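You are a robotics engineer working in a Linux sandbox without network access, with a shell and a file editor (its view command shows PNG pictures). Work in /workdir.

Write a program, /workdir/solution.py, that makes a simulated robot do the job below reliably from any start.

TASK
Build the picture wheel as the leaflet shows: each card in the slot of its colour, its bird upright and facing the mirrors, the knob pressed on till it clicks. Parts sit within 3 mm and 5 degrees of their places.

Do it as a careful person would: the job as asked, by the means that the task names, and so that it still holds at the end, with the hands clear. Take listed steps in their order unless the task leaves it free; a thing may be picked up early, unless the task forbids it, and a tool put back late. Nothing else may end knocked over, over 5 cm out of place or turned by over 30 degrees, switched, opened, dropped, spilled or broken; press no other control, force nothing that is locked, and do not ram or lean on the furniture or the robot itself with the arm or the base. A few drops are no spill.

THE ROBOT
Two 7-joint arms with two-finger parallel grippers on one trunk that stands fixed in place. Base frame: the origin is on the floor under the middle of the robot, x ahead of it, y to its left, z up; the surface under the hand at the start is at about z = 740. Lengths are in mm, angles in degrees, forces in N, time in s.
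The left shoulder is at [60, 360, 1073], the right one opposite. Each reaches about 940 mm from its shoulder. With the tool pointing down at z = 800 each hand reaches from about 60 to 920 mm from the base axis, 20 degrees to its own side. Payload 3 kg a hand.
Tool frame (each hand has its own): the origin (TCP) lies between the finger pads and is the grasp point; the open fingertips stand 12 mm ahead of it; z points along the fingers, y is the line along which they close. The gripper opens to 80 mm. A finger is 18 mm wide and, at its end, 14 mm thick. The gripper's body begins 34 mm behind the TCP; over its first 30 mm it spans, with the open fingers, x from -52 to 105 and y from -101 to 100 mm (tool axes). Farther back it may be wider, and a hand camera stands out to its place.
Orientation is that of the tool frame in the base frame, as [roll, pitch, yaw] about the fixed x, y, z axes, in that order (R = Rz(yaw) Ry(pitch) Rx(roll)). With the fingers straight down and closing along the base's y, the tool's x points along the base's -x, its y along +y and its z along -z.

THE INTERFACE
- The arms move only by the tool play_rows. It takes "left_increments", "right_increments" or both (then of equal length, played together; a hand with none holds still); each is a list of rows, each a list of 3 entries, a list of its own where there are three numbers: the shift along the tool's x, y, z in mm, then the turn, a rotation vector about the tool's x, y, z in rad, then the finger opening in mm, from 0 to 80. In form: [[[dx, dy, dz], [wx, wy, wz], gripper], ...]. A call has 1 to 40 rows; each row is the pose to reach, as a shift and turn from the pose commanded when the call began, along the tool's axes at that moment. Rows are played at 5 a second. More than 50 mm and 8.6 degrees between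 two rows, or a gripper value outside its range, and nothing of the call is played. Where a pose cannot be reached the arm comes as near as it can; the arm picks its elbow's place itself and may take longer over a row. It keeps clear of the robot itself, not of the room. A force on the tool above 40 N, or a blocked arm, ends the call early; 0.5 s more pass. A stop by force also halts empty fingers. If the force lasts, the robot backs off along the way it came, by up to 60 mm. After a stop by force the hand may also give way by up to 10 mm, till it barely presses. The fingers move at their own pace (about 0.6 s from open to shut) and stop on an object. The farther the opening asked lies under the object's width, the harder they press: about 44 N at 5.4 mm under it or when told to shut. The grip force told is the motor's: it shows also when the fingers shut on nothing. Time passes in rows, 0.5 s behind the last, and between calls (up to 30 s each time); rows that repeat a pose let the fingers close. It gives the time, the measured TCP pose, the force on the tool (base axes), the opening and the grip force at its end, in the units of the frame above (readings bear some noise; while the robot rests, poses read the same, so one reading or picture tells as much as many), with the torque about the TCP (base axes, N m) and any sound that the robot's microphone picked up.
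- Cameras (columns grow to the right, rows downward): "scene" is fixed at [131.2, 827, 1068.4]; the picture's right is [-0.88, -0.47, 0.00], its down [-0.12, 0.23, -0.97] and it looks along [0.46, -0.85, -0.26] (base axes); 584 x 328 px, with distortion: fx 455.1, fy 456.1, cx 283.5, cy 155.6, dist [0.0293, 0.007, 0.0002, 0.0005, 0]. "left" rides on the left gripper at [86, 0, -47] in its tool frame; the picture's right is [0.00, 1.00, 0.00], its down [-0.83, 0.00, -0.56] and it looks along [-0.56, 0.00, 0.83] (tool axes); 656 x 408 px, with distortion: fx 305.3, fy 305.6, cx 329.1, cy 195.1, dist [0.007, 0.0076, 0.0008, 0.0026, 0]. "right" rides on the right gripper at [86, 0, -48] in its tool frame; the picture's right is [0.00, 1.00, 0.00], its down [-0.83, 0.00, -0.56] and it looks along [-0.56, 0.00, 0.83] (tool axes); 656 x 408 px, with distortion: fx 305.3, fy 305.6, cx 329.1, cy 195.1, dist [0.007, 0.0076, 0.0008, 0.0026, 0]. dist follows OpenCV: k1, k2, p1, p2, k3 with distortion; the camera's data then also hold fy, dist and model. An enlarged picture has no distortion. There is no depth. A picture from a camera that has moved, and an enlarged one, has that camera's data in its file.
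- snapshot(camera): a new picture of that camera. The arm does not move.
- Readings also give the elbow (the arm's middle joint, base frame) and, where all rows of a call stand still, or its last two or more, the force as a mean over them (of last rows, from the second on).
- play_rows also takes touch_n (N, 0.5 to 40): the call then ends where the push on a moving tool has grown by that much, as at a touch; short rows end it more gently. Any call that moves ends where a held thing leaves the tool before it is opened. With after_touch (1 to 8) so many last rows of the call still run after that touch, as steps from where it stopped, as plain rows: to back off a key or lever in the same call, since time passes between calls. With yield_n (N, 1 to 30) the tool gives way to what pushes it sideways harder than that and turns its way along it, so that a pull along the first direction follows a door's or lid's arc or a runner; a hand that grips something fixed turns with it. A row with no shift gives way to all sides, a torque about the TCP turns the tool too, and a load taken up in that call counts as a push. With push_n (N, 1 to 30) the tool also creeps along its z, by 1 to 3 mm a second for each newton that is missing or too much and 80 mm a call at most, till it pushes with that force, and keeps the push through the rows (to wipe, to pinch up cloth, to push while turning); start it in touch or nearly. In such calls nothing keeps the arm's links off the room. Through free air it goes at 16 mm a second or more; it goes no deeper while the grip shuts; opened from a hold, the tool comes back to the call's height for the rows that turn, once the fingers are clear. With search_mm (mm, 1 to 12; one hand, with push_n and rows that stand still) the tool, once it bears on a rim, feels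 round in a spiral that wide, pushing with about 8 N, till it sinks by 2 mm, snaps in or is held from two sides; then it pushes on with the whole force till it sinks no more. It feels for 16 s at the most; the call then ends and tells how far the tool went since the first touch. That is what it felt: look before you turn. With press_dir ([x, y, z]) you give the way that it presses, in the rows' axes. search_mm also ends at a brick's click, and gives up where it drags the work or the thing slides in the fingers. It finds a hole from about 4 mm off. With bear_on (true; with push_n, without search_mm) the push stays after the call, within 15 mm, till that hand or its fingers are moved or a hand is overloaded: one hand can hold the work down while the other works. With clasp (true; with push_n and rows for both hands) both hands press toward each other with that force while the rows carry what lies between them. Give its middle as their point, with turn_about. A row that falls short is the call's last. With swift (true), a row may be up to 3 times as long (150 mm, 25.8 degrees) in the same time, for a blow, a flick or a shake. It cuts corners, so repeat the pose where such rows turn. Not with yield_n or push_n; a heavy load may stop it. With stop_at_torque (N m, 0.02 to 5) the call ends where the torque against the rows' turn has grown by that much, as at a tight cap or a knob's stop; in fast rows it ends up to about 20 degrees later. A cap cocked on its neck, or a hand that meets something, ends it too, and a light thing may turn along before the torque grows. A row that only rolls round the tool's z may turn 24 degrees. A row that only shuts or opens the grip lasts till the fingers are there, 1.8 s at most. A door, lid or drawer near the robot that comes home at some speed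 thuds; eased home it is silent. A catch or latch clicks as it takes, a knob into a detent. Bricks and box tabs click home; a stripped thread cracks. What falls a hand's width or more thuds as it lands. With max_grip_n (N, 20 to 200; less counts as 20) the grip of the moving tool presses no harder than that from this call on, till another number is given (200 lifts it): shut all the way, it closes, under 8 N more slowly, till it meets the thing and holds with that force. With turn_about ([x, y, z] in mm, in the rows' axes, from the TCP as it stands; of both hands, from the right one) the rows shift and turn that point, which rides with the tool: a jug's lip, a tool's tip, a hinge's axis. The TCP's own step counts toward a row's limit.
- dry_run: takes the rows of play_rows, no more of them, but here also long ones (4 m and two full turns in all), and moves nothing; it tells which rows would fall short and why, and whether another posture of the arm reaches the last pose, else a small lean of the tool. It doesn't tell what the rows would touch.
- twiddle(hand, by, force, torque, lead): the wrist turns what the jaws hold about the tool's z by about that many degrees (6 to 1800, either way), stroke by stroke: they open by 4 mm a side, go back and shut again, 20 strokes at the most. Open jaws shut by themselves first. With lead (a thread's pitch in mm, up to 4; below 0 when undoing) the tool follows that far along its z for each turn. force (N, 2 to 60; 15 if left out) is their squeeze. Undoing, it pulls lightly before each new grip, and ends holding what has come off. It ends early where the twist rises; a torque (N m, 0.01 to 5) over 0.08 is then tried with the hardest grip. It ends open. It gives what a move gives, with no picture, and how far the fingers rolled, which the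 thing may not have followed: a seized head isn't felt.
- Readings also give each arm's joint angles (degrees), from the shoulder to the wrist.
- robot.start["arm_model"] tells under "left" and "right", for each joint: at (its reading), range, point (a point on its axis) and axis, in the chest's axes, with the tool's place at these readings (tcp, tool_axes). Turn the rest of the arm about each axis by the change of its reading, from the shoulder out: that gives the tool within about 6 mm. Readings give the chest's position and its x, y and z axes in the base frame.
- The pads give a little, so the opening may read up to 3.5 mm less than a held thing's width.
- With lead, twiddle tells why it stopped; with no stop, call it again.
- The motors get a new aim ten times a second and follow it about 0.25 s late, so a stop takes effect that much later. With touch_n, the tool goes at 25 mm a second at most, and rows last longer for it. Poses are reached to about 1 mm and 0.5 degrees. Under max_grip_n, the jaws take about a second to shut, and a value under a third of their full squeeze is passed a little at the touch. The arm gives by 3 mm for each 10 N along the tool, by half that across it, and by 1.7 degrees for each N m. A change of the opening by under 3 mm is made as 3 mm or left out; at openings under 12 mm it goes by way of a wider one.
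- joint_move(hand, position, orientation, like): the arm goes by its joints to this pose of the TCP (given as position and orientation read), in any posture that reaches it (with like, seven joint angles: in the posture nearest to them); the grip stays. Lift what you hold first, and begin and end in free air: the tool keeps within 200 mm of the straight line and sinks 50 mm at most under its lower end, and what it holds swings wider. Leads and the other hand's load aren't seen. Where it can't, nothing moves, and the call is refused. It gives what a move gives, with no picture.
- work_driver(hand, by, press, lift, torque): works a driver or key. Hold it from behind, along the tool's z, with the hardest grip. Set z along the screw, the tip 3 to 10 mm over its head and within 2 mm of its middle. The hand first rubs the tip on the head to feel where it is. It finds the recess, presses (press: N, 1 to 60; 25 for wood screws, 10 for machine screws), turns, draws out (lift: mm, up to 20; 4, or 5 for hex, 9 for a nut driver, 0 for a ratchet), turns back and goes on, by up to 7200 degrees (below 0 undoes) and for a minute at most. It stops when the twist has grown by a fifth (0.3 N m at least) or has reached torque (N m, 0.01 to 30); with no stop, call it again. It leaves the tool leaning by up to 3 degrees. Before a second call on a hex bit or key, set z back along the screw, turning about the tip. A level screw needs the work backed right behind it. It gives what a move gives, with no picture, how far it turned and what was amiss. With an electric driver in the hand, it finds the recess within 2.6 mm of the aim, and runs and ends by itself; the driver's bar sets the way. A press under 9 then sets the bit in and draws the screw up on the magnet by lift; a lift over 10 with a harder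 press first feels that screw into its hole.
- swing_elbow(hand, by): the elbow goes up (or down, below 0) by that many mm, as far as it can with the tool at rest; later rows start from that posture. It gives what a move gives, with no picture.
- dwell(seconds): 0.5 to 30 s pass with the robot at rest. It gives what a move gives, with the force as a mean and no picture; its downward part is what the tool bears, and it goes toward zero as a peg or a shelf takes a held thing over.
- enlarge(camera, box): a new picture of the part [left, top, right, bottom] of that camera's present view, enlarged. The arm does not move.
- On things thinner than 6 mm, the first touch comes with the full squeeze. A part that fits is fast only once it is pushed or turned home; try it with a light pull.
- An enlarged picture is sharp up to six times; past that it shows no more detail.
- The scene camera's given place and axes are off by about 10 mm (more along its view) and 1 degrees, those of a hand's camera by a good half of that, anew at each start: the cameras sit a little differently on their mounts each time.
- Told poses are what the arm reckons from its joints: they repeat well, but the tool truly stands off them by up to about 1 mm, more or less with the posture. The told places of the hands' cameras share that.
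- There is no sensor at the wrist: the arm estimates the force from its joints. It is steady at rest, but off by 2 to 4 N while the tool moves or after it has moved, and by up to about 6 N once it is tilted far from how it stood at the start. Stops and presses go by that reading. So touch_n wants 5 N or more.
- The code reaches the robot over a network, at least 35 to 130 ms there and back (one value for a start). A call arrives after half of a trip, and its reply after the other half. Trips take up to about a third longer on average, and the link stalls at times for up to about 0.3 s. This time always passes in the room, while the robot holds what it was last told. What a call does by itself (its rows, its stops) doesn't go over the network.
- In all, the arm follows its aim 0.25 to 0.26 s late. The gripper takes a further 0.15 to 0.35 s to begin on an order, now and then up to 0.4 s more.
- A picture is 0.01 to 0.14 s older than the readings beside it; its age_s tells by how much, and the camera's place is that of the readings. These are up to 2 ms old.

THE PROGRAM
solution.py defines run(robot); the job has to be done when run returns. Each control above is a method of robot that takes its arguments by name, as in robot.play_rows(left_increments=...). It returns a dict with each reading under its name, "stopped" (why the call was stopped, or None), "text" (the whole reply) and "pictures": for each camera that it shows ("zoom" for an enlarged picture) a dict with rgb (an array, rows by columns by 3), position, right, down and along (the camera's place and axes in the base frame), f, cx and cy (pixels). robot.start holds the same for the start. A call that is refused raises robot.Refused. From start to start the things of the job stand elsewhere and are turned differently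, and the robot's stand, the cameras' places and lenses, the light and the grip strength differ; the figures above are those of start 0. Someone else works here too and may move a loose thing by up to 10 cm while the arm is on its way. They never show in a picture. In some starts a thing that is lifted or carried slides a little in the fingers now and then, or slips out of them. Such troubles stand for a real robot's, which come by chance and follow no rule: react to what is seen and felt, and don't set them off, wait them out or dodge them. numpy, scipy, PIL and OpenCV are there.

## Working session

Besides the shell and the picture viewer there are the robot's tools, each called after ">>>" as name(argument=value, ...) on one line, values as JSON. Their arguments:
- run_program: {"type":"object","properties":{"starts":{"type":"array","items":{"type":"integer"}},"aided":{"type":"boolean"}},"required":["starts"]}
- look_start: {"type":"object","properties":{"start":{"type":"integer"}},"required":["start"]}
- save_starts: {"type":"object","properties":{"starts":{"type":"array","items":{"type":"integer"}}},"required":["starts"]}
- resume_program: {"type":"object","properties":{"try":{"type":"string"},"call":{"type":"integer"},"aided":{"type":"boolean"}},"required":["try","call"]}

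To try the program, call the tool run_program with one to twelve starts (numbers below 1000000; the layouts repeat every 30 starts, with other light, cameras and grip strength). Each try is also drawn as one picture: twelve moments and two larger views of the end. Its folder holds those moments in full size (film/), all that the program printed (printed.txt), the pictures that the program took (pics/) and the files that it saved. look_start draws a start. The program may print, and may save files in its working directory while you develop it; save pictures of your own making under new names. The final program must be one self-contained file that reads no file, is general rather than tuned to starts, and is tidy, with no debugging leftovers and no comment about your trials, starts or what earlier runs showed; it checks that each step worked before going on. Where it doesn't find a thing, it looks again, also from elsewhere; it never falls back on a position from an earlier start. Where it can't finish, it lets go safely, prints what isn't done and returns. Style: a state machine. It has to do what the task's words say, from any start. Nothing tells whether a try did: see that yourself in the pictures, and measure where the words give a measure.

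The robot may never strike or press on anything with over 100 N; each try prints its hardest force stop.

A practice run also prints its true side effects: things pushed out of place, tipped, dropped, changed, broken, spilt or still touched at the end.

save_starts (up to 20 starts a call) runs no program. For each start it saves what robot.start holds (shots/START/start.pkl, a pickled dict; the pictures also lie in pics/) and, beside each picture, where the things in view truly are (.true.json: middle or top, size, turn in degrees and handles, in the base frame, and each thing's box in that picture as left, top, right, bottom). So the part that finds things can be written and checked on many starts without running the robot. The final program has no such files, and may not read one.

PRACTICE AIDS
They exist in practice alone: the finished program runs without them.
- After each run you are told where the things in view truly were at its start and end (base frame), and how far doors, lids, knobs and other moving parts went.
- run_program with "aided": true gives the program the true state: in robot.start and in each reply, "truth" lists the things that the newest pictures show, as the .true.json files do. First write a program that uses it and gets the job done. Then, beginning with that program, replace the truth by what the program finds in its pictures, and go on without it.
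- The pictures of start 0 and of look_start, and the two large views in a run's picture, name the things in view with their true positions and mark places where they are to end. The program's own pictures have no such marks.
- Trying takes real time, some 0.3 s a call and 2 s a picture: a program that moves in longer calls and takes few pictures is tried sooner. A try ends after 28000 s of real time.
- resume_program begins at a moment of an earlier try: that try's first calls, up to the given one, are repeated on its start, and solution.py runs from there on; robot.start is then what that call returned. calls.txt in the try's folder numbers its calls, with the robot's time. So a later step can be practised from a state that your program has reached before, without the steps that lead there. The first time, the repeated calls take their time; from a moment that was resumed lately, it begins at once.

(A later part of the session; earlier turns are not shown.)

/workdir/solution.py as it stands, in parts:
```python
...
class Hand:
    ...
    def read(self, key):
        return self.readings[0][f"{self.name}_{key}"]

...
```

```bash
cd /workdir && python dev/build.py final && cp solution.py tmp/final_052.py && awk 'length>120' solution.py | wc -l && (python -m pyflakes solution.py 2>&1 | head); grep -nE "truth|open\(|pickle|start ?[0-9]|debug|TODO|trial" solution.py; grep -n "print(" solution.py; cat src/a_head.py; cat src/g_scene.py
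```

```text
1976 lines
0
python3.13: No module named pyflakes
1206:                print(f"{self.name}: {trouble}")
1614:        print(f"{self.name}: its picture does not show")
1843:            print(f"{name}: it does not sit right")
1924:                print(f"{name}: it needs a closer look")
1971:        print("Not done: " + ", ".join(undone) if undone else "The picture wheel is built.")
"""Builds the picture wheel: bearing, platter, mirror drum, eight bird cards and the knob.

Every part is found by its colour and then measured by fitting its outline to enlarged pictures of
the hand cameras, which calibrate themselves on the foot. The left hand threads on bearing and
platter, the right hand the rest, and whichever hand is free watches from the side; a part that lies
the wrong way round is passed from hand to hand. A state machine takes the leaflet's steps in order,
checks each in new pictures before it goes on, and looks for a part anew if it has moved or slipped.
Lengths are in mm and angles in degrees; a pose is a 4 x 4 matrix in the base frame.
"""
import functools
import itertools

import cv2
import numpy as np
from scipy.spatial import ConvexHull
from scipy.spatial.transform import Rotation

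# ---------------------------------------------------------------- geometry

X, Y, Z = np.eye(3)


def first(items):
    return items[0]


def unit(v):
    return np.asarray(v, float) / max(np.linalg.norm(v), 1e-9)


def turn(axis, degrees):
    return Rotation.from_rotvec(unit(axis) * np.radians(degrees)).as_matrix()


def pose(place=(0, 0, 0), axes=np.eye(3)):
    matrix = np.eye(4)
    matrix[:3, :3], matrix[:3, 3] = axes, place
    return matrix


def inverse(matrix):
    return np.linalg.inv(matrix)


def carry(matrix, points):
    return np.asarray(points, float) @ matrix[:3, :3].T + matrix[:3, 3]


def shifted(matrix, by):
    return pose(matrix[:3, 3] + by, matrix[:3, :3])


def gap(a, b):
    """Distance between the origins of two poses."""
    return float(np.linalg.norm(a[:3, 3] - b[:3, 3]))


def twist(a, b):
    """Angle between the axes of two poses."""
    return float(np.degrees(Rotation.from_matrix(a[:3, :3].T @ b[:3, :3]).magnitude()))


def angle(a, b):
    return float(np.degrees(np.arccos(np.clip(unit(a) @ unit(b), -1, 1))))


def bearing_of(v):
    return float(np.degrees(np.arctan2(v[1], v[0])))


def toward(degrees):
    return turn(Z, degrees) @ X


def wrap(degrees, period=360.0):
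    return (degrees + period / 2) % period - period / 2


def align(a, b):
    """The smallest rotation that takes direction a to direction b."""
    axis = np.cross(a, b)
    if np.linalg.norm(axis) < 1e-9:
        axis = np.cross(a, X if abs(unit(a)[0]) < 0.9 else Y)
    return turn(axis, angle(a, b))


def tool_axes(yaw, pitch=0.0):
    """Fingers down with the camera facing yaw; a positive pitch swings the fingers that way."""
    return turn(Z, yaw) @ turn(Y, -pitch) @ np.diag([-1.0, 1.0, -1.0])


def yaw_of(tool):
    """The yaw that the tool has once it is swung upright the shortest way."""
    (x, y, z), across = tool[:3, 2], tool[:3, 1]
    return bearing_of(across[:2] + across[2] * np.array([x, y]) / max(1 - z, 1e-6)) - 90


# ---------------------------------------------------------------- what is known of the table

# For each kind of thing: the height and the radius of its patch of colour, seen from above.
PATCH = {"foot": (8, 58), "platter": (14, 58), "drum": (56, 32), "bearing": (12, 14), "knob": (15, 12),
         **dict.fromkeys(COLOURS, (40, 24))}
FALLEN = (15, 15, 15, 12, 12, 12)
UNDER_PLATTER = Shape(lathe((85, SEAT["platter"] - 12), (85, SEAT["platter"] + DISC)))


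class Scene:
    """The poses last measured, and what has been built so far. The foot's yaw is the platter's."""

    def __init__(self):
        self.table, self.corners, self.leaflet = 740.0, np.zeros((0, 2)), None
        self.at, self.holders, self.built = {}, {}, []
        self.wheel_shapes = list(MODELS["foot"])

    @staticmethod
    def on_foot(name):
        """A part's place in the frame of the foot."""
        if name in COLOURS:
            return pose(Z * SEAT["platter"]) @ SLOTS[COLOURS.index(name)]
        return pose(Z * SEAT[name])

    def seat(self, name):
        return self.at["foot"] @ self.on_foot(name)

    def set_built(self, names):
        self.built = list(names)
        self.wheel_shapes = MODELS["foot"] + [
            shape.moved(self.on_foot(name), marked=name == "platter" or shape.mark == "brass")
            for name in self.built for shape in MODELS[name]]

    def wheel(self, slack=0.0):
        """The foot with all that is built on it."""
        at = pose((*self.at["foot"][:2, 3], self.table), turn(Z, bearing_of(self.at["foot"][:3, 0])))
        return Body(self.wheel_shapes, at, (slack, slack, slack / 3, 0.15, 0.15, 2 * slack * ("platter" in self.built)))

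    def shapes(self, name):
        return self.wheel_shapes if name == "foot" else MODELS[name] + [HOLDER] * (name in COLOURS)

    def bodies(self, but=None):
        found = [Body(self.shapes(name), at) for name, at in self.at.items() if name != but and name not in self.built]
        return found + [self.leaflet] * (self.leaflet is not None)

    def obstacles(self, but=None):
        bodies = self.bodies(but) + [Body([HOLDER], at) for name, at in self.holders.items() if name != but]
        return np.vstack([cloud(body.shapes, body.pose) for body in bodies] + [np.zeros((1, 3))])

    def over_table(self, view):
        """Adds what a view shows of the table to its known corners, and marks the pixels that look onto it."""
        green, _, places = from_above(view, stain("table", view.rgb), self.table, 5.0)
        points = np.vstack([self.corners, places[without_specks(np.uint8(green > 0.9), 7) > 0, :2]])
        pixels = np.stack(np.meshgrid(*map(np.arange, view.size)), axis=-1)
        if len(points) < 3:
            return np.ones(pixels.shape[:2], bool)
        hull = ConvexHull(points)
        self.corners = points[hull.vertices]
        outside = view.on_level(pixels, self.table)[..., :2] @ hull.equations[:, :2].T + hull.equations[:, 2]
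        return outside.max(axis=-1) < 3

    def lies(self, name, spot):
        """The ways in which a thing may lie near a spot, as bodies to be fitted."""
        if name == "foot":
            height, slack = 0, (12, 12, 3, 0.1, 0.1, 8)
            ways = [turn(Z, yaw) for yaw in ((0, 15, 30) if "platter" in self.built else (0,))]
        elif name == "knob":
            height, slack, ways = 16, (12, 12, 6, 0, 0, 0), [np.eye(3)]
        elif name == "bearing":
            height, slack = 11, (12, 12, 6, 15, 15, 0)
            ways = [np.eye(3)] + [turn(toward(heading), 35) for heading in range(0, 360, 60)]
        elif name in COLOURS:
            height, slack, ways = BOARD, (15, 15, 0.7, 1, 2, 12), [turn(Z, yaw) for yaw in (172, 188)]
        else:
            tilt = 7 if name == "drum" else 2
            height, slack, ways = 5, (12, 12, 4, tilt, tilt, 10), [turn(Z, yaw) for yaw in (0, 11, 22, 34)]
        return [Body(self.shapes(name), pose((*spot[:2], self.table + height), axes), slack) for axes in ways]

    @staticmethod
    def turned(name, at):
        """The ways round in which a card or the drum may lie at about this pose."""
        ways = CARD_WAYS if name in COLOURS else [pose(), pose(Z * 50, turn(X, 180))]
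        return [Body(MODELS[name], at @ way, FALLEN) for way in ways]

    def falls(self, name, centre):
        """The ways in which a card or the drum may have fallen, with its centre at a point."""
        if name == "drum":
            ways = [turn(Z, yaw) @ turn(Y, 90) for yaw in range(0, 360, 20)]
            ways += [turn(Z, yaw) @ turn(Y, 180) for yaw in (0, 15, 30)]
        else:
            ways = [turn(Z, yaw) @ turn(Y, tilt) for yaw in range(0, 360, 20)
                    for tilt in (-90, -55, 55, 90) if tilt < 90 or yaw < 180]
            ways += [turn(Z, yaw) @ turn(X, spin) for yaw in range(0, 180, 20) for spin in (0, 90)]
        return [Body(MODELS[name], pose(centre, axes) @ pose(-Z * 26), FALLEN) for axes in ways]

    def recognise(self, views, name, bodies, reach, loose=0.15):
        """The best fit of any of these bodies to the views."""
        among = self.bodies(but=name)
        best = max((fit(views, [body], reach, among, loose, rounds=4) for body in bodies),
                   key=lambda body: body.quality ** 2 * body.support)
        fit(views, [best], max(1.5, 4 * np.max(loose)), among, np.maximum(loose, 0.4), rounds=4)
        if name == "platter" or (name == "foot" and "platter" in self.built):
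            lift = self.on_foot("platter") if name == "foot" else pose()
            platter = Body(MODELS["platter"], best.pose @ lift)
            best.quality *= red_first(views, platter, among + [best]) > 0.3
            best.pose = platter.pose @ inverse(lift)
        return best

    def recognise_loose(self, views, name, bodies, reach):
        """Like recognise, but a fit that rests on few edges, or sinks into the table or the wheel, is worth nothing."""
        body = self.recognise(views, name, bodies, reach)
        depth = self.table - lowest(body.shapes, body.pose)
        if name in COLOURS:
            in_slot = gap(body.pose, self.seat(name)) < 12
            solid = [shape for shape in self.wheel_shapes if not (in_slot and shape.mark == "vivid")]
            solid += [UNDER_PLATTER] * ("platter" in self.built)
            depth = max(depth, -clearance(solid, self.at["foot"], cloud(body.shapes, body.pose)))
        body.quality *= body.support > 20 * len(views) and depth < (2.9 if self.built and len(views) > 1 else 12)
        return body

    def identify(self, views, name, rough, reach):
        """The thing near a rough pose, as it usually stands or else as it may have fallen."""
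        usual = self.lies(name, rough[:3, 3])
        may_fall = name in COLOURS + ("drum",)
        if not may_fall or angle(rough[:3, 2], Z) < 20:
            usual.append(Body(usual[0].shapes, rough, usual[0].slack))
        body = self.recognise_loose(views, name, usual, reach)
        if may_fall and body.quality < 0.7:
            ways = self.falls(name, carry(rough, Z * 26)) + self.turned(name, rough)
            fallen = self.recognise_loose(views, name, ways, 1.5 * reach)
            fallen = self.recognise_loose(views, name, self.turned(name, fallen.pose), reach)
            usual = [each for height in (0, 26, 52) for each in self.lies(name, carry(fallen.pose, Z * height))]
            body = max(body, self.recognise_loose(views, name, usual, reach), key=lambda each: each.quality)
            body = fallen if fallen.quality > body.quality + 0.1 else body
        return body

    def sightings(self, view, name, fallen=False):
        """What may be the thing in a wide view, the likeliest first."""
        kind = "platter" if name == "foot" and "platter" in self.built else name
        height, radius = PATCH[kind]
        level = self.table + height + (SEAT["platter"] if kind != name else 0)
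        if name in COLOURS and "platter" in self.built:
            alike = [Body([Shape(SLOT_BLOCK)], self.seat(name))] + [self.leaflet] * (self.leaflet is not None)
        else:
            alike = [body for body in self.bodies(but=name) if HOLDER not in body.shapes]
        found = []
        for spot in spots_of(view, kind, level, radius, 4, self.over_table(view) & ~covered(view, alike)):
            found.append(self.recognise([view], name, self.lies(name, spot), 16))
            if fallen and found[-1].quality < 0.7 and name in COLOURS + ("drum",):
                on_wheel = np.linalg.norm((spot - self.at["foot"][:3, 3])[:2]) < 100
                for rest in (36,) if name == "drum" else (6, 65)[:1 + on_wheel]:
                    centre = view.on_level(view.project(spot), self.table + rest)
                    found.append(self.recognise_loose([view], name, self.falls(name, centre), 20))
        return sorted((body for body in found if body.quality > 0.3), key=lambda body: -body.quality)

    def seated_fit(self, views, name):
        """The part as the views show it, in its place on the wheel or caught a little above it."""
        built = self.built
        self.set_built([each for each in built if each != name])
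        among = self.bodies(but="foot") + [Body(MODELS[name], self.seat(name))]
        wheel = fit(views, [self.wheel(1.5)], 4, among, loose=0.6)
        if wheel.quality > GOOD:
            self.at["foot"] = wheel.pose
        seat = self.seat(name)
        if name in COLOURS:
            home = [Body(MODELS[name], seat @ pose(axes=turn(Y, by)), (0.4, 0.8, 0.5, 1, 2, 1)) for by in (0, -5, 5)]
            high = [Body(MODELS[name], shifted(seat, Z * up), (1.5, 2, 2, 4, 3, 3)) for up in (4, 9)]
        else:
            turns = [turn(Z, yaw) for yaw in {"platter": (0, 15, 30), "drum": (0, 15, 30)}.get(name, (0,))]
            tilt, spin = (0, 0) if name == "knob" else (1.5, 6)
            home = [Body(MODELS[name], seat @ pose(axes=each), (0.7, 0.7, 2, tilt, tilt, spin)) for each in turns]
            high = [Body(MODELS[name], seat @ pose(Z * up, each), (1.5, 1.5, 5, 2 * tilt, 2 * tilt, spin))
                    for up in {"knob": (5, 10), "drum": (11, 22, 50)}.get(name, (15, 30, 45, 60, 75)) for each in turns]
        part = self.recognise(views, name, home, 3)
        if part.quality < 0.7:
            other = self.recognise(views, name, high, 6)
            part = other if other.quality > part.quality + 0.08 else part
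        self.set_built(built)
        return part

    def is_threaded(self, name, at):
        """Whether bearing or platter has passed the spindle's shoulder."""
        return name in ("bearing", "platter") and at[2, 3] - UNDERSIDE.get(name, 0) < self.table + TIP_HEIGHT - 14

    def is_seated(self, name, part):
        off = carry(inverse(self.seat(name)), part.place)
        upright = name == "knob" or angle(part.pose[:3, 2], Z) < (8 if name in COLOURS else 4)
        return part.quality > GOOD and upright and np.hypot(*off[:2]) < 2.5 and off[2] < 2.2
```

```bash
cd /workdir && cat src/d_fit.py src/e_find.py
```

```text
# ---------------------------------------------------------------- fitting outlines to pictures

EDGE_DOUBT = 0.0006  # blur and glare make an outline look wider or narrower by about this angle (rad)


class Mount:
    """Where a camera sits on its hand, and how that hand's readings lie in the common frame."""

    def __init__(self, picture, tcp):
        self.told = camera_axes(picture).T @ (np.asarray(picture["position"]) - tcp)
        self.reset()

    def reset(self):
        self.place, self.axes, self.offset = self.told, np.eye(3), np.zeros(3)


def camera_axes(picture):
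    left, _, right = np.linalg.svd(np.column_stack([picture[k] for k in ("right", "down", "along")]))
    return left @ right


class View:
    """An undistorted picture with its camera; hidden lists the bodies known to stand in the way."""

    def __init__(self, picture, tcp, mount, hidden=()):
        self.rgb = cv2.GaussianBlur(np.asarray(picture["rgb"], np.float32), (0, 0), 0.6)
        self.f, self.middle = picture["f"], np.array([picture["cx"], picture["cy"]])
        self.told, self.tcp, self.mount, self.hidden = camera_axes(picture), np.asarray(tcp, float), mount, list(hidden)
        self.size = np.array(self.rgb.shape[1::-1])
        self.error = np.zeros(6)

    @property
    def place(self):
        return self.tcp + self.mount.offset + self.told @ self.mount.place + self.error[:3]

    @property
    def axes(self):
        return Rotation.from_rotvec(self.error[3:]).as_matrix() @ self.told @ self.mount.axes

    def project(self, points):
        local = (np.asarray(points, float) - self.place) @ self.axes
        return self.middle + self.f * local[..., :2] / np.maximum(local[..., 2:], 1.0)

    def rays(self, pixels):
        flat = (np.asarray(pixels, float) - self.middle) / self.f
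        return np.concatenate([flat, np.ones_like(flat[..., :1])], -1) @ self.axes.T

    def on_level(self, pixels, z):
        rays = self.rays(pixels)
        return self.place + rays * (z - self.place[2]) / np.minimum(rays[..., 2:], -1e-3)

    def scale(self, point):
        """Pixels to the millimetre at a point."""
        return self.f / max((point - self.place) @ self.axes[:, 2], 20.0)

    def shows(self, pixels, margin=3):
        return np.all((pixels >= margin) & (pixels <= self.size - 1 - margin), axis=-1)

    def colours(self, pixels):
        grid = np.asarray(pixels, np.float32)
        rows = grid.reshape(grid.shape[0], -1, 2)
        found = cv2.remap(self.rgb, rows, None, cv2.INTER_LINEAR, borderMode=cv2.BORDER_REPLICATE)
        return found.reshape(grid.shape[:-1] + (3,))


class Body:
    """Shapes at a pose. slack says how far that may be off: mm along and degrees about its axes."""

    def __init__(self, shapes, at, slack=(0,) * 6):
        self.shapes, self.pose, self.slack = shapes, np.array(at, float), np.array(slack, float)
        self.quality, self.support = 0.0, 0

    @property
    def place(self):
        return self.pose[:3, 3]


def unhidden(eye, points, bodies, but=None):
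    """Which points an eye sees past the solids of these bodies."""
    seen = np.ones(len(points), bool)
    lengths = np.linalg.norm(points - eye, axis=1)
    reach = 1 - 0.8 / lengths
    for body in bodies:
        back = inverse(body.pose)
        start = carry(back, eye)
        rays = carry(back, points) - start
        centres = np.array([shape.centre for shape in body.shapes]) - start
        misses = np.sum(centres ** 2, axis=1) - np.max((rays @ centres.T / lengths[:, None]) ** 2, axis=0, initial=0)
        for shape, miss in zip(body.shapes, misses):
            if shape is but or shape.planes is None or miss > shape.radius ** 2:
                continue
            rate = rays @ shape.planes[:, :3].T
            cut = -(shape.planes[:, :3] @ start + shape.planes[:, 3]) / np.where(np.abs(rate) < 1e-9, 1e-9, rate)
            enter = np.where(rate < -1e-9, cut, 0.0).max(axis=1)
            leave = np.where(rate >= -1e-9, cut, np.inf).min(axis=1)
            seen &= ~((enter < leave) & (enter < reach))
    return seen


def outline(view, body, others):
    """Samples of a body's visible outline: for each shape its points, pixels and outward normals."""
    eye, found = view.place, []
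    glancing = 79 < angle(body.pose[:3, 0], eye - body.place) < 90
    for shape in body.shapes:
        if shape.mark is None or shape.glancing == (not glancing):
            continue
        points = carry(body.pose, shape.points)
        if ((points - eye) @ view.axes[:, 2]).min() < 15:
            continue
        if shape.facing is not None and angle(body.pose[:3, :3] @ shape.facing, eye - points[0]) > 80:
            continue
        pixels = view.project(points)
        starts = cv2.convexHull(pixels.astype(np.float32), returnPoints=False)[:, 0]
        ends = np.roll(starts, -1)
        sides = pixels[ends] - pixels[starts]
        lengths = np.linalg.norm(sides, axis=1) + 1e-9
        count = int(np.clip(lengths.sum() / 5, 20, 120))
        cuts = np.maximum(np.round(lengths / lengths.sum() * count), lengths > 2.5).astype(int)
        if cuts.sum() < 16:
            cuts = np.maximum(cuts, 1)
        side = np.repeat(np.arange(len(starts)), cuts)
        share = np.concatenate([(np.arange(n) + 0.5) / n for n in cuts if n])[:, None]
        samples = points[starts[side]] * (1 - share) + points[ends[side]] * share
        normals = sides[side][:, ::-1] * (1, -1) / lengths[side, None]
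        spots = view.project(samples)
        normals *= np.sign(np.sum(normals * (spots - pixels.mean(axis=0)), axis=1))[:, None]
        keep = view.shows(spots)
        keep[keep] = unhidden(eye, samples[keep], [body] + others + view.hidden, but=shape)
        if keep.any():
            found.append((shape, samples[keep], spots[keep], normals[keep]))
    return found


def edge_profiles(view, mark, spots, normals, reach):
    """Along each normal, from -reach to reach: how well the colours on both sides fit, and the slope."""
    steps = np.arange(-reach - 5, reach + 6)
    grid = spots[:, None] + normals[:, None] * steps[None, :, None]
    aside = 1.3 * normals[:, None, ::-1] * (1, -1)
    colours = (view.colours(grid) + view.colours(grid + aside) + view.colours(grid - aside)) / 3
    if mark == "any":
        contrast = 4 * np.linalg.norm(logs(colours[:, 2:-6]) - logs(colours[:, 6:-2]), axis=2)
    else:
        level = cue(mark, colours)
        contrast = level[:, 2:-6] - level[:, 6:-2]
        if mark.endswith(COLOURS):  # glare from a bright ground washes out the colour next to the edge
            contrast = np.maximum(contrast, 0.7 * (level[:, :-8] - level[:, 8:]))
    slope = np.linalg.norm(colours[:, 3:-5] - colours[:, 5:-3], axis=2)
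    return np.clip(contrast, 0, 1) * view.shows(grid[:, 4:-4], 1), slope


def best_shift(view, samples, reach):
    """The shift in the picture, up to reach pixels, that lays an outline best on its edges."""
    levels = []
    for shape, _, spots, normals in samples:
        contrast, slope = edge_profiles(view, shape.mark, spots, normals, reach)
        levels.append(contrast * slope / (slope + 6))
    level = np.vstack(levels).astype(np.float32)
    normals = np.vstack([s[3] for s in samples])
    width = 2 * max(1, reach // 16) + 1
    level = cv2.blur(cv2.dilate(level, np.ones((1, width), np.uint8)), (width, 1))
    steps = np.linspace(-reach, reach, min(2 * reach + 1, 41))
    shifts = np.array([(u, v) for u in steps for v in steps if u * u + v * v <= reach * reach])
    index = np.round(normals @ shifts.T).astype(int) + reach + 1
    score = np.take_along_axis(level, index, axis=1).mean(axis=0)
    return shifts[np.argmax(score - 0.03 * np.sum(shifts ** 2, axis=1) / reach ** 2)]


def match_edges(view, samples, window, shift=(0, 0)):
    """For each sample the distance to the best edge within the window, and that edge's worth."""
    offsets, worths = [], []
    for shape, _, spots, normals in samples:
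        lead = normals @ np.asarray(shift, float)
        contrast, slope = edge_profiles(view, shape.mark, spots + normals * lead[:, None], normals, window)
        before, here, after = slope[:, :-2], slope[:, 1:-1], slope[:, 2:]
        worth = contrast[:, 1:-1] * here / (here + 6) * ((here >= before) & (here > after))
        steps = np.arange(-window, window + 1)
        best = np.argmax(worth * np.exp(-0.8 * (steps / window) ** 2), axis=1)
        rows = np.arange(len(best))
        bend = (2 * here - before - after)[rows, best]
        fine = np.clip(0.5 * (after - before)[rows, best] / np.maximum(bend, 1e-3), -0.5, 0.5)
        offsets.append(lead + steps[best] + fine)
        worths.append(worth[rows, best])
    return np.concatenate(offsets), np.concatenate(worths)


def fit(views, bodies, reach=5.0, among=(), loose=0.15, calibrate=None, rounds=6):
    """Moves the bodies, within their slack, till their outlines lie on the edges in all views.

    reach is how far to search at first (mm), among what else may hide them, loose how far each view's
    place may be off (one number, or one for each view). With calibrate, that mount is adjusted too.
    Each body gets its quality, the share of its outline that lies on an edge, and its support, the
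    number of such samples.
    """
    for view in views:
        view.error = np.zeros(6)
    degree = np.radians(1)
    spread = [body.slack * ((1,) * 3 + (degree,) * 3) for body in bodies]
    spread += [np.repeat((each, 0.04 * degree), 3) for each in np.broadcast_to(loose, len(views))]
    spread += [np.repeat((8.0, 1.2 * degree), 3) * (calibrate is not None)]
    moves = 6 * len(spread)
    spread += [[EDGE_DOUBT * view.f for view in views]] * len(bodies)
    spread = np.concatenate(spread) + 1e-7
    total = np.zeros(len(spread))
    for step in range(rounds + 1):
        jacobians, offsets, weights, bounds = [], [], [], []
        for b, body in enumerate(bodies):
            hits = counted = 0
            for v, view in enumerate(views):
                samples = outline(view, body, [other for other in (*bodies, *among) if other is not body])
                if not samples:
                    continue
                scale = view.scale(body.place)
                window = int(max(3, round(np.clip(0.5 * reach * scale, 4, 14) * 0.6 ** step)))
                shift = best_shift(view, samples, int(np.clip(reach * scale, 4, 90))) if step == 0 else (0, 0)
                offset, worth = match_edges(view, samples, window, shift)
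                bias = np.clip(np.median(offset), -1.5 * EDGE_DOUBT * view.f, 1.5 * EDGE_DOUBT * view.f)
                hits += np.sum((worth > 0.15) & (np.abs(offset - bias) < max(1.3, 0.2 * scale)))
                counted += len(offset)
                points, spots, normals = (np.vstack([s[k] for s in samples]) for k in (1, 2, 3))
                depth = (points - view.place) @ view.axes[:, 2]
                outward = np.sum(normals * (spots - view.middle), axis=1)
                pull = np.column_stack([view.f * normals, -outward]) @ view.axes.T / depth[:, None]
                swing = np.cross(points - view.place, pull)
                jacobian = np.zeros((len(points), len(spread)))
                jacobian[:, 6 * b:6 * b + 3] = pull @ body.pose[:3, :3]
                jacobian[:, 6 * b + 3:6 * b + 6] = np.cross(points - body.place, pull) @ body.pose[:3, :3]
                column = 6 * (len(bodies) + v)
                jacobian[:, column:column + 6] = -np.hstack([pull, swing])
                jacobian[:, moves - 6:moves] = -np.hstack([pull @ view.told, swing @ view.axes])
                jacobian[:, moves + b * len(views) + v] = 1
                jacobians.append(jacobian)
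                offsets.append(offset)
                weights.append(np.where(worth > 0.1, worth, 0) * min(1.0, 80 / len(offset)) * 2)
                bounds.append(np.full(len(offset), max(0.7, 0.25 * window, 0.08 * scale)))
            body.quality, body.support = hits / max(counted, 12), int(hits)
        if step == rounds or not jacobians:
            return bodies[0]
        jacobian = np.vstack(jacobians) * spread
        offset, weight, bound = np.concatenate(offsets), np.concatenate(weights), np.concatenate(bounds)
        robust = np.ones(len(offset)) if step == 0 else 1 / (1 + (offset / (3 * bound)) ** 2)
        for _ in range(5):
            weighted = jacobian.T * (weight * robust)
            change = np.linalg.solve(weighted @ jacobian + np.eye(len(spread)), weighted @ offset - total)
            robust = 1 / (1 + ((offset - jacobian @ change) / (2 * bound)) ** 2) ** 2
        total[:moves] += change[:moves]
        change = (change * spread)[:moves].reshape(-1, 6)
        for body, move in zip(bodies, change):
            body.pose = body.pose @ pose(move[:3], Rotation.from_rotvec(move[3:]).as_matrix())
        for view, move in zip(views, change[len(bodies):]):
            view.error += move
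        if calibrate is not None:
            calibrate.place = calibrate.place + change[-1, :3]
            calibrate.axes = calibrate.axes @ Rotation.from_rotvec(change[-1, 3:]).as_matrix()


# ---------------------------------------------------------------- finding things in one picture

WORKSPACE = ((230.0, 1050.0), (-620.0, 620.0))
LEAFLET_WIDTH = 420.0
GOOD = 0.5


def stain(name, rgb):
    """How much each pixel, from 0 to 1, has the colour of the named thing."""
    if name in COLOURS:
        return cue(name, rgb)
    log = logs(rgb)
    warm, blue, light = log[..., 0] - log[..., 1], log[..., 2] - log[..., 1], rgb.max(axis=-1)
    table = (warm < 0.02) & (warm > -0.42) & (blue < 0.1) & (blue > -0.42) & (light < 240)
    usual, tint = (np.median(light[table]), np.median(blue[table])) if table.mean() > 0.03 else (120.0, -0.14)
    brass = (blue < -0.8) & (warm > 0.15) & (warm < 0.75)
    paper = (np.abs(warm - 0.04) < 0.1) & (np.abs(blue - tint - 0.09) < 0.11) & (light > 1.2 * usual)
    if name == "table":
        found = table & ~paper
    elif name == "paper":
        found = paper
    elif name == "foot":
        found = (warm > 0.3) & (warm < 0.85) & (blue > -0.85) & (blue < -0.15) & (light < 1.6 * usual)
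    elif name == "bearing":
        found = brass
    elif name == "knob":
        found = (warm > 0.8) & (blue > -0.6) & (blue < 0.15)
    else:
        found = (light < 1.15 * usual) & (warm > -0.02) & (warm < 0.4) & (blue > -0.28) & (blue < 0.3)
        found |= brass & (name == "drum")
    return found.astype(np.float32)


def from_above(view, picture, z, cell):
    """A one-channel picture laid onto a level: the map, where it is known, and its cells' places."""
    xs, ys = (np.arange(low, high, cell) for low, high in WORKSPACE)
    places = np.stack([*np.meshgrid(xs, ys, indexing="ij"), np.full((len(xs), len(ys)), z)], axis=-1)
    pixels = view.project(places).astype(np.float32)
    known = view.shows(pixels, 0) & ((places - view.place) @ view.axes[:, 2] > 20)
    return cv2.remap(picture, pixels, None, cv2.INTER_LINEAR) * known, known, places


def covered(view, bodies):
    """Marks the pixels that these bodies take up."""
    mask = np.zeros(view.rgb.shape[:2], np.uint8)
    for body in bodies:
        for shape in body.shapes:
            pixels = np.clip(view.project(carry(body.pose, shape.points)), -2e4, 2e4)
            cv2.fillConvexPoly(mask, cv2.convexHull(pixels.round().astype(np.int32)), 1)
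    return cv2.dilate(mask, np.ones((5, 5), np.uint8)) > 0


def without_specks(mask, size):
    return cv2.morphologyEx(mask, cv2.MORPH_OPEN, np.ones((size, size), np.uint8))


def disc_filter(radius):
    steps = np.arange(-int(radius) - 1, int(radius) + 2)
    kernel = (np.hypot(*np.meshgrid(steps, steps)) <= radius).astype(np.float32)
    return kernel / kernel.sum()


def spots_of(view, name, z, radius, count, where):
    """Places on a level where a round patch of the thing's colour stands out in the marked pixels, the best first."""
    cell = max(1.5, radius / 12)
    picture = stain(name, view.rgb) * where
    if name in COLOURS:
        picture = cv2.GaussianBlur(picture, (0, 0), 1.5)
    laid, _, places = from_above(view, picture, z, cell)
    inner, outer = (cv2.filter2D(laid, -1, disc_filter(radius * k / cell)) for k in (1, 1.4))
    score = inner - (1.96 * outer - inner) / 0.96
    found = []
    while len(found) < count and score.max() > (0.012 if name in COLOURS else 0.15):
        row, column = np.unravel_index(np.argmax(score), score.shape)
        found.append(places[row, column])
        cv2.circle(score, (int(column), int(row)), int(1.3 * radius / cell), 0.0, -1)
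    return found


def red_first(views, platter, hidden):
    """Turns a platter's pose by eighths till its slots have their colours; tells how well they do."""
    rim = box((-5.5, 5.5), np.linspace(-20, 20, 6), (SLOT_DEPTH,))
    votes, seen = np.zeros((8, 8)), np.zeros(8)
    for view in views:
        for k, slot in enumerate(SLOTS):
            points = carry(platter.pose @ slot, rim)
            points = points[view.shows(view.project(points)) & unhidden(view.place, points, hidden + view.hidden)]
            if len(points):
                rgb = view.colours(view.project(points))
                votes[k] += [cue(colour, rgb).sum() for colour in COLOURS]
                seen[k] += len(points)
    scores = [np.trace(np.roll(votes, -k, axis=0)) for k in range(8)]
    platter.pose = platter.pose @ pose(axes=turn(Z, -45 * int(np.argmax(scores))))
    return max(scores) / max(seen.sum(), 12)


def find_leaflet(views, table):
    """A wedge that holds the standing leaflet, from the near edge of its paper; None if unseen."""
    points = []
    for view in views:
        fingers_seen = cv2.dilate(np.uint8(covered(view, view.hidden)), np.ones((15, 15), np.uint8))
        paper = without_specks(stain("paper", view.rgb) * (1 - fingers_seen), 3)
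        laid, _, places = from_above(view, paper, table, 3.0)
        green = from_above(view, stain("table", view.rgb), table, 3.0)[0]
        before = cv2.blur(green, (1, 5), anchor=(0, 4))
        edge = (np.roll(laid, -2, axis=0) > 0.5) & (before > 0.7)
        edge[-2:] = False
        points.append(places[edge])
    points = np.vstack(points)[:, :2]
    best, most = None, 40
    for heading in np.arange(-40, 40.1, 1.0):
        depth = points @ toward(heading)[:2]
        counts, bounds = np.histogram(depth, np.arange(300, 1100, 4.0))
        counts = np.convolve(counts, np.ones(2), "valid")
        if counts.max() > most:
            best, most = (heading, bounds[np.argmax(counts) + 1]), counts.max()
    if best is None:
        return None
    local = points @ turn(Z, best[0])[:2, :2]
    along = np.sort(local[np.abs(local[:, 0] - best[1]) < 6, 1])
    counts = np.searchsorted(along, along + LEAFLET_WIDTH + 8) - np.arange(len(along))
    low, high = np.percentile(along[np.argmax(counts):][:counts.max()], (1, 99))
    spare = max(10.0, LEAFLET_WIDTH - (high - low))
    ends = (low - spare, high + spare)
    wedge = np.vstack([box((0, 200), ends, (0,)), box((170, 200), ends, (268,))])
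    return Body([Shape(wedge)], pose(toward(best[0]) * best[1] + Z * table, turn(Z, best[0])))


def clutter(view, tool, inner, outer, table):
    """The share of the fingers' sweep that lies on sharp edges (pegs, holders) or on a board too high for them."""
    side = [(x, sign * y, 12.0) for sign in (1, -1)
            for x in np.linspace(-10.5, 10.5, 15) for y in np.arange(inner, outer, 1.2)]
    points = carry(tool, side)
    pixels = np.vstack([view.project(points * (1, 1, 0) + Z * (table + z)) for z in (BOARD, 2 * BOARD)])
    step = max(1.5, 0.5 * view.scale(tool[:3, 3]))
    around = logs(view.colours(pixels[:, None] + np.array([(1, 0), (-1, 0), (0, 1), (0, -1)]) * step))
    slope = np.hypot(*(np.abs(around[:, k] - around[:, k + 1]).max(axis=1) for k in (0, 2)))
    board = (stain("table", view.colours(pixels)) == 0) & (points[:, 2].min() < table + BOARD + 0.7)
    return float(np.mean((slope > 0.2) | board))


def find_hole(view, centre):
    """The direction in which the knob's hole opens and how plainly it shows in this view."""
    eye = unit(view.place - centre)
    ways = sphere(1.0, 900)
    ways = ways[ways @ eye > np.cos(np.radians(66))]
    for spacing in (None, 2.5, 1.0):
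        if spacing is not None:
            steps = np.radians(spacing) * np.arange(-3, 4)
            ways = box(steps, steps, (1,)) @ align(Z, best).T
            ways /= np.linalg.norm(ways, axis=1, keepdims=True)
        across = np.cross(ways, unit(np.cross(eye, (0.3, 0.5, 0.8))))
        across /= np.linalg.norm(across, axis=1, keepdims=True)
        frames = np.stack([across, np.cross(ways, across), ways], axis=1)
        levels = []
        for radius, height in ((1.4, 10.0), (2.7, 10.0), (5.6, 10.6)):
            points = centre + ring(radius, height, 16) @ frames
            seen = unhidden(view.place, points.reshape(-1, 3), view.hidden).reshape(-1, 16)
            seen &= (points - centre) @ eye > 2
            levels.append(np.where(seen, logs(view.colours(view.project(points)))[..., 0], np.nan))
        step = np.minimum(levels[2] - np.fmax(levels[0], levels[1]), 1.0)
        usable = np.isfinite(step).sum(axis=1) >= 11
        ranked = np.sort(np.where(np.isfinite(step), step, 0.3), axis=1)
        score = np.where(usable, 0.6 * ranked[:, :6].mean(axis=1) + 0.4 * ranked.mean(axis=1), -1)
        best = ways[np.argmax(score)]
    return best, float(score.max())
```

```bash
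cd /workdir && python - <<'E'
import ast,re,collections
s=open('solution.py').read(); t=ast.parse(s)
names=set()
for n in ast.walk(t):
    if isinstance(n,(ast.FunctionDef,ast.ClassDef)): names.add(n.name)
    if isinstance(n,ast.Attribute) and isinstance(n.ctx,ast.Store): names.add(n.attr)
for n in t.body:
    if isinstance(n,ast.Assign):
        names|={x.id for tg in n.targets for x in ast.walk(tg) if isinstance(x,ast.Name)}
loads=collections.Counter([n.id for n in ast.walk(t) if isinstance(n,ast.Name) and isinstance(n.ctx,ast.Load)]+[n.attr for n in ast.walk(t) if isinstance(n,ast.Attribute) and isinstance(n.ctx,ast.Load)])
print('unused:',[n for n in names if not loads[n]])
for f in ast.walk(t):
    if isinstance(f,ast.FunctionDef):
        st={n.id for n in ast.walk(f) if isinstance(n,ast.Name) and isinstance(n.ctx,ast.Store)}|{a.arg for a in f.args.args}
        ld={n.id for n in ast.walk(f) if isinstance(n,ast.Name) and isinstance(n.ctx,ast.Load)}
        if st-ld-{'_','self'}: print(f.name,st-ld-{'_','self'})
E
cmp solution.py tmp/final_052.py && echo same
```

```text
unused: ['__init__']
same
```

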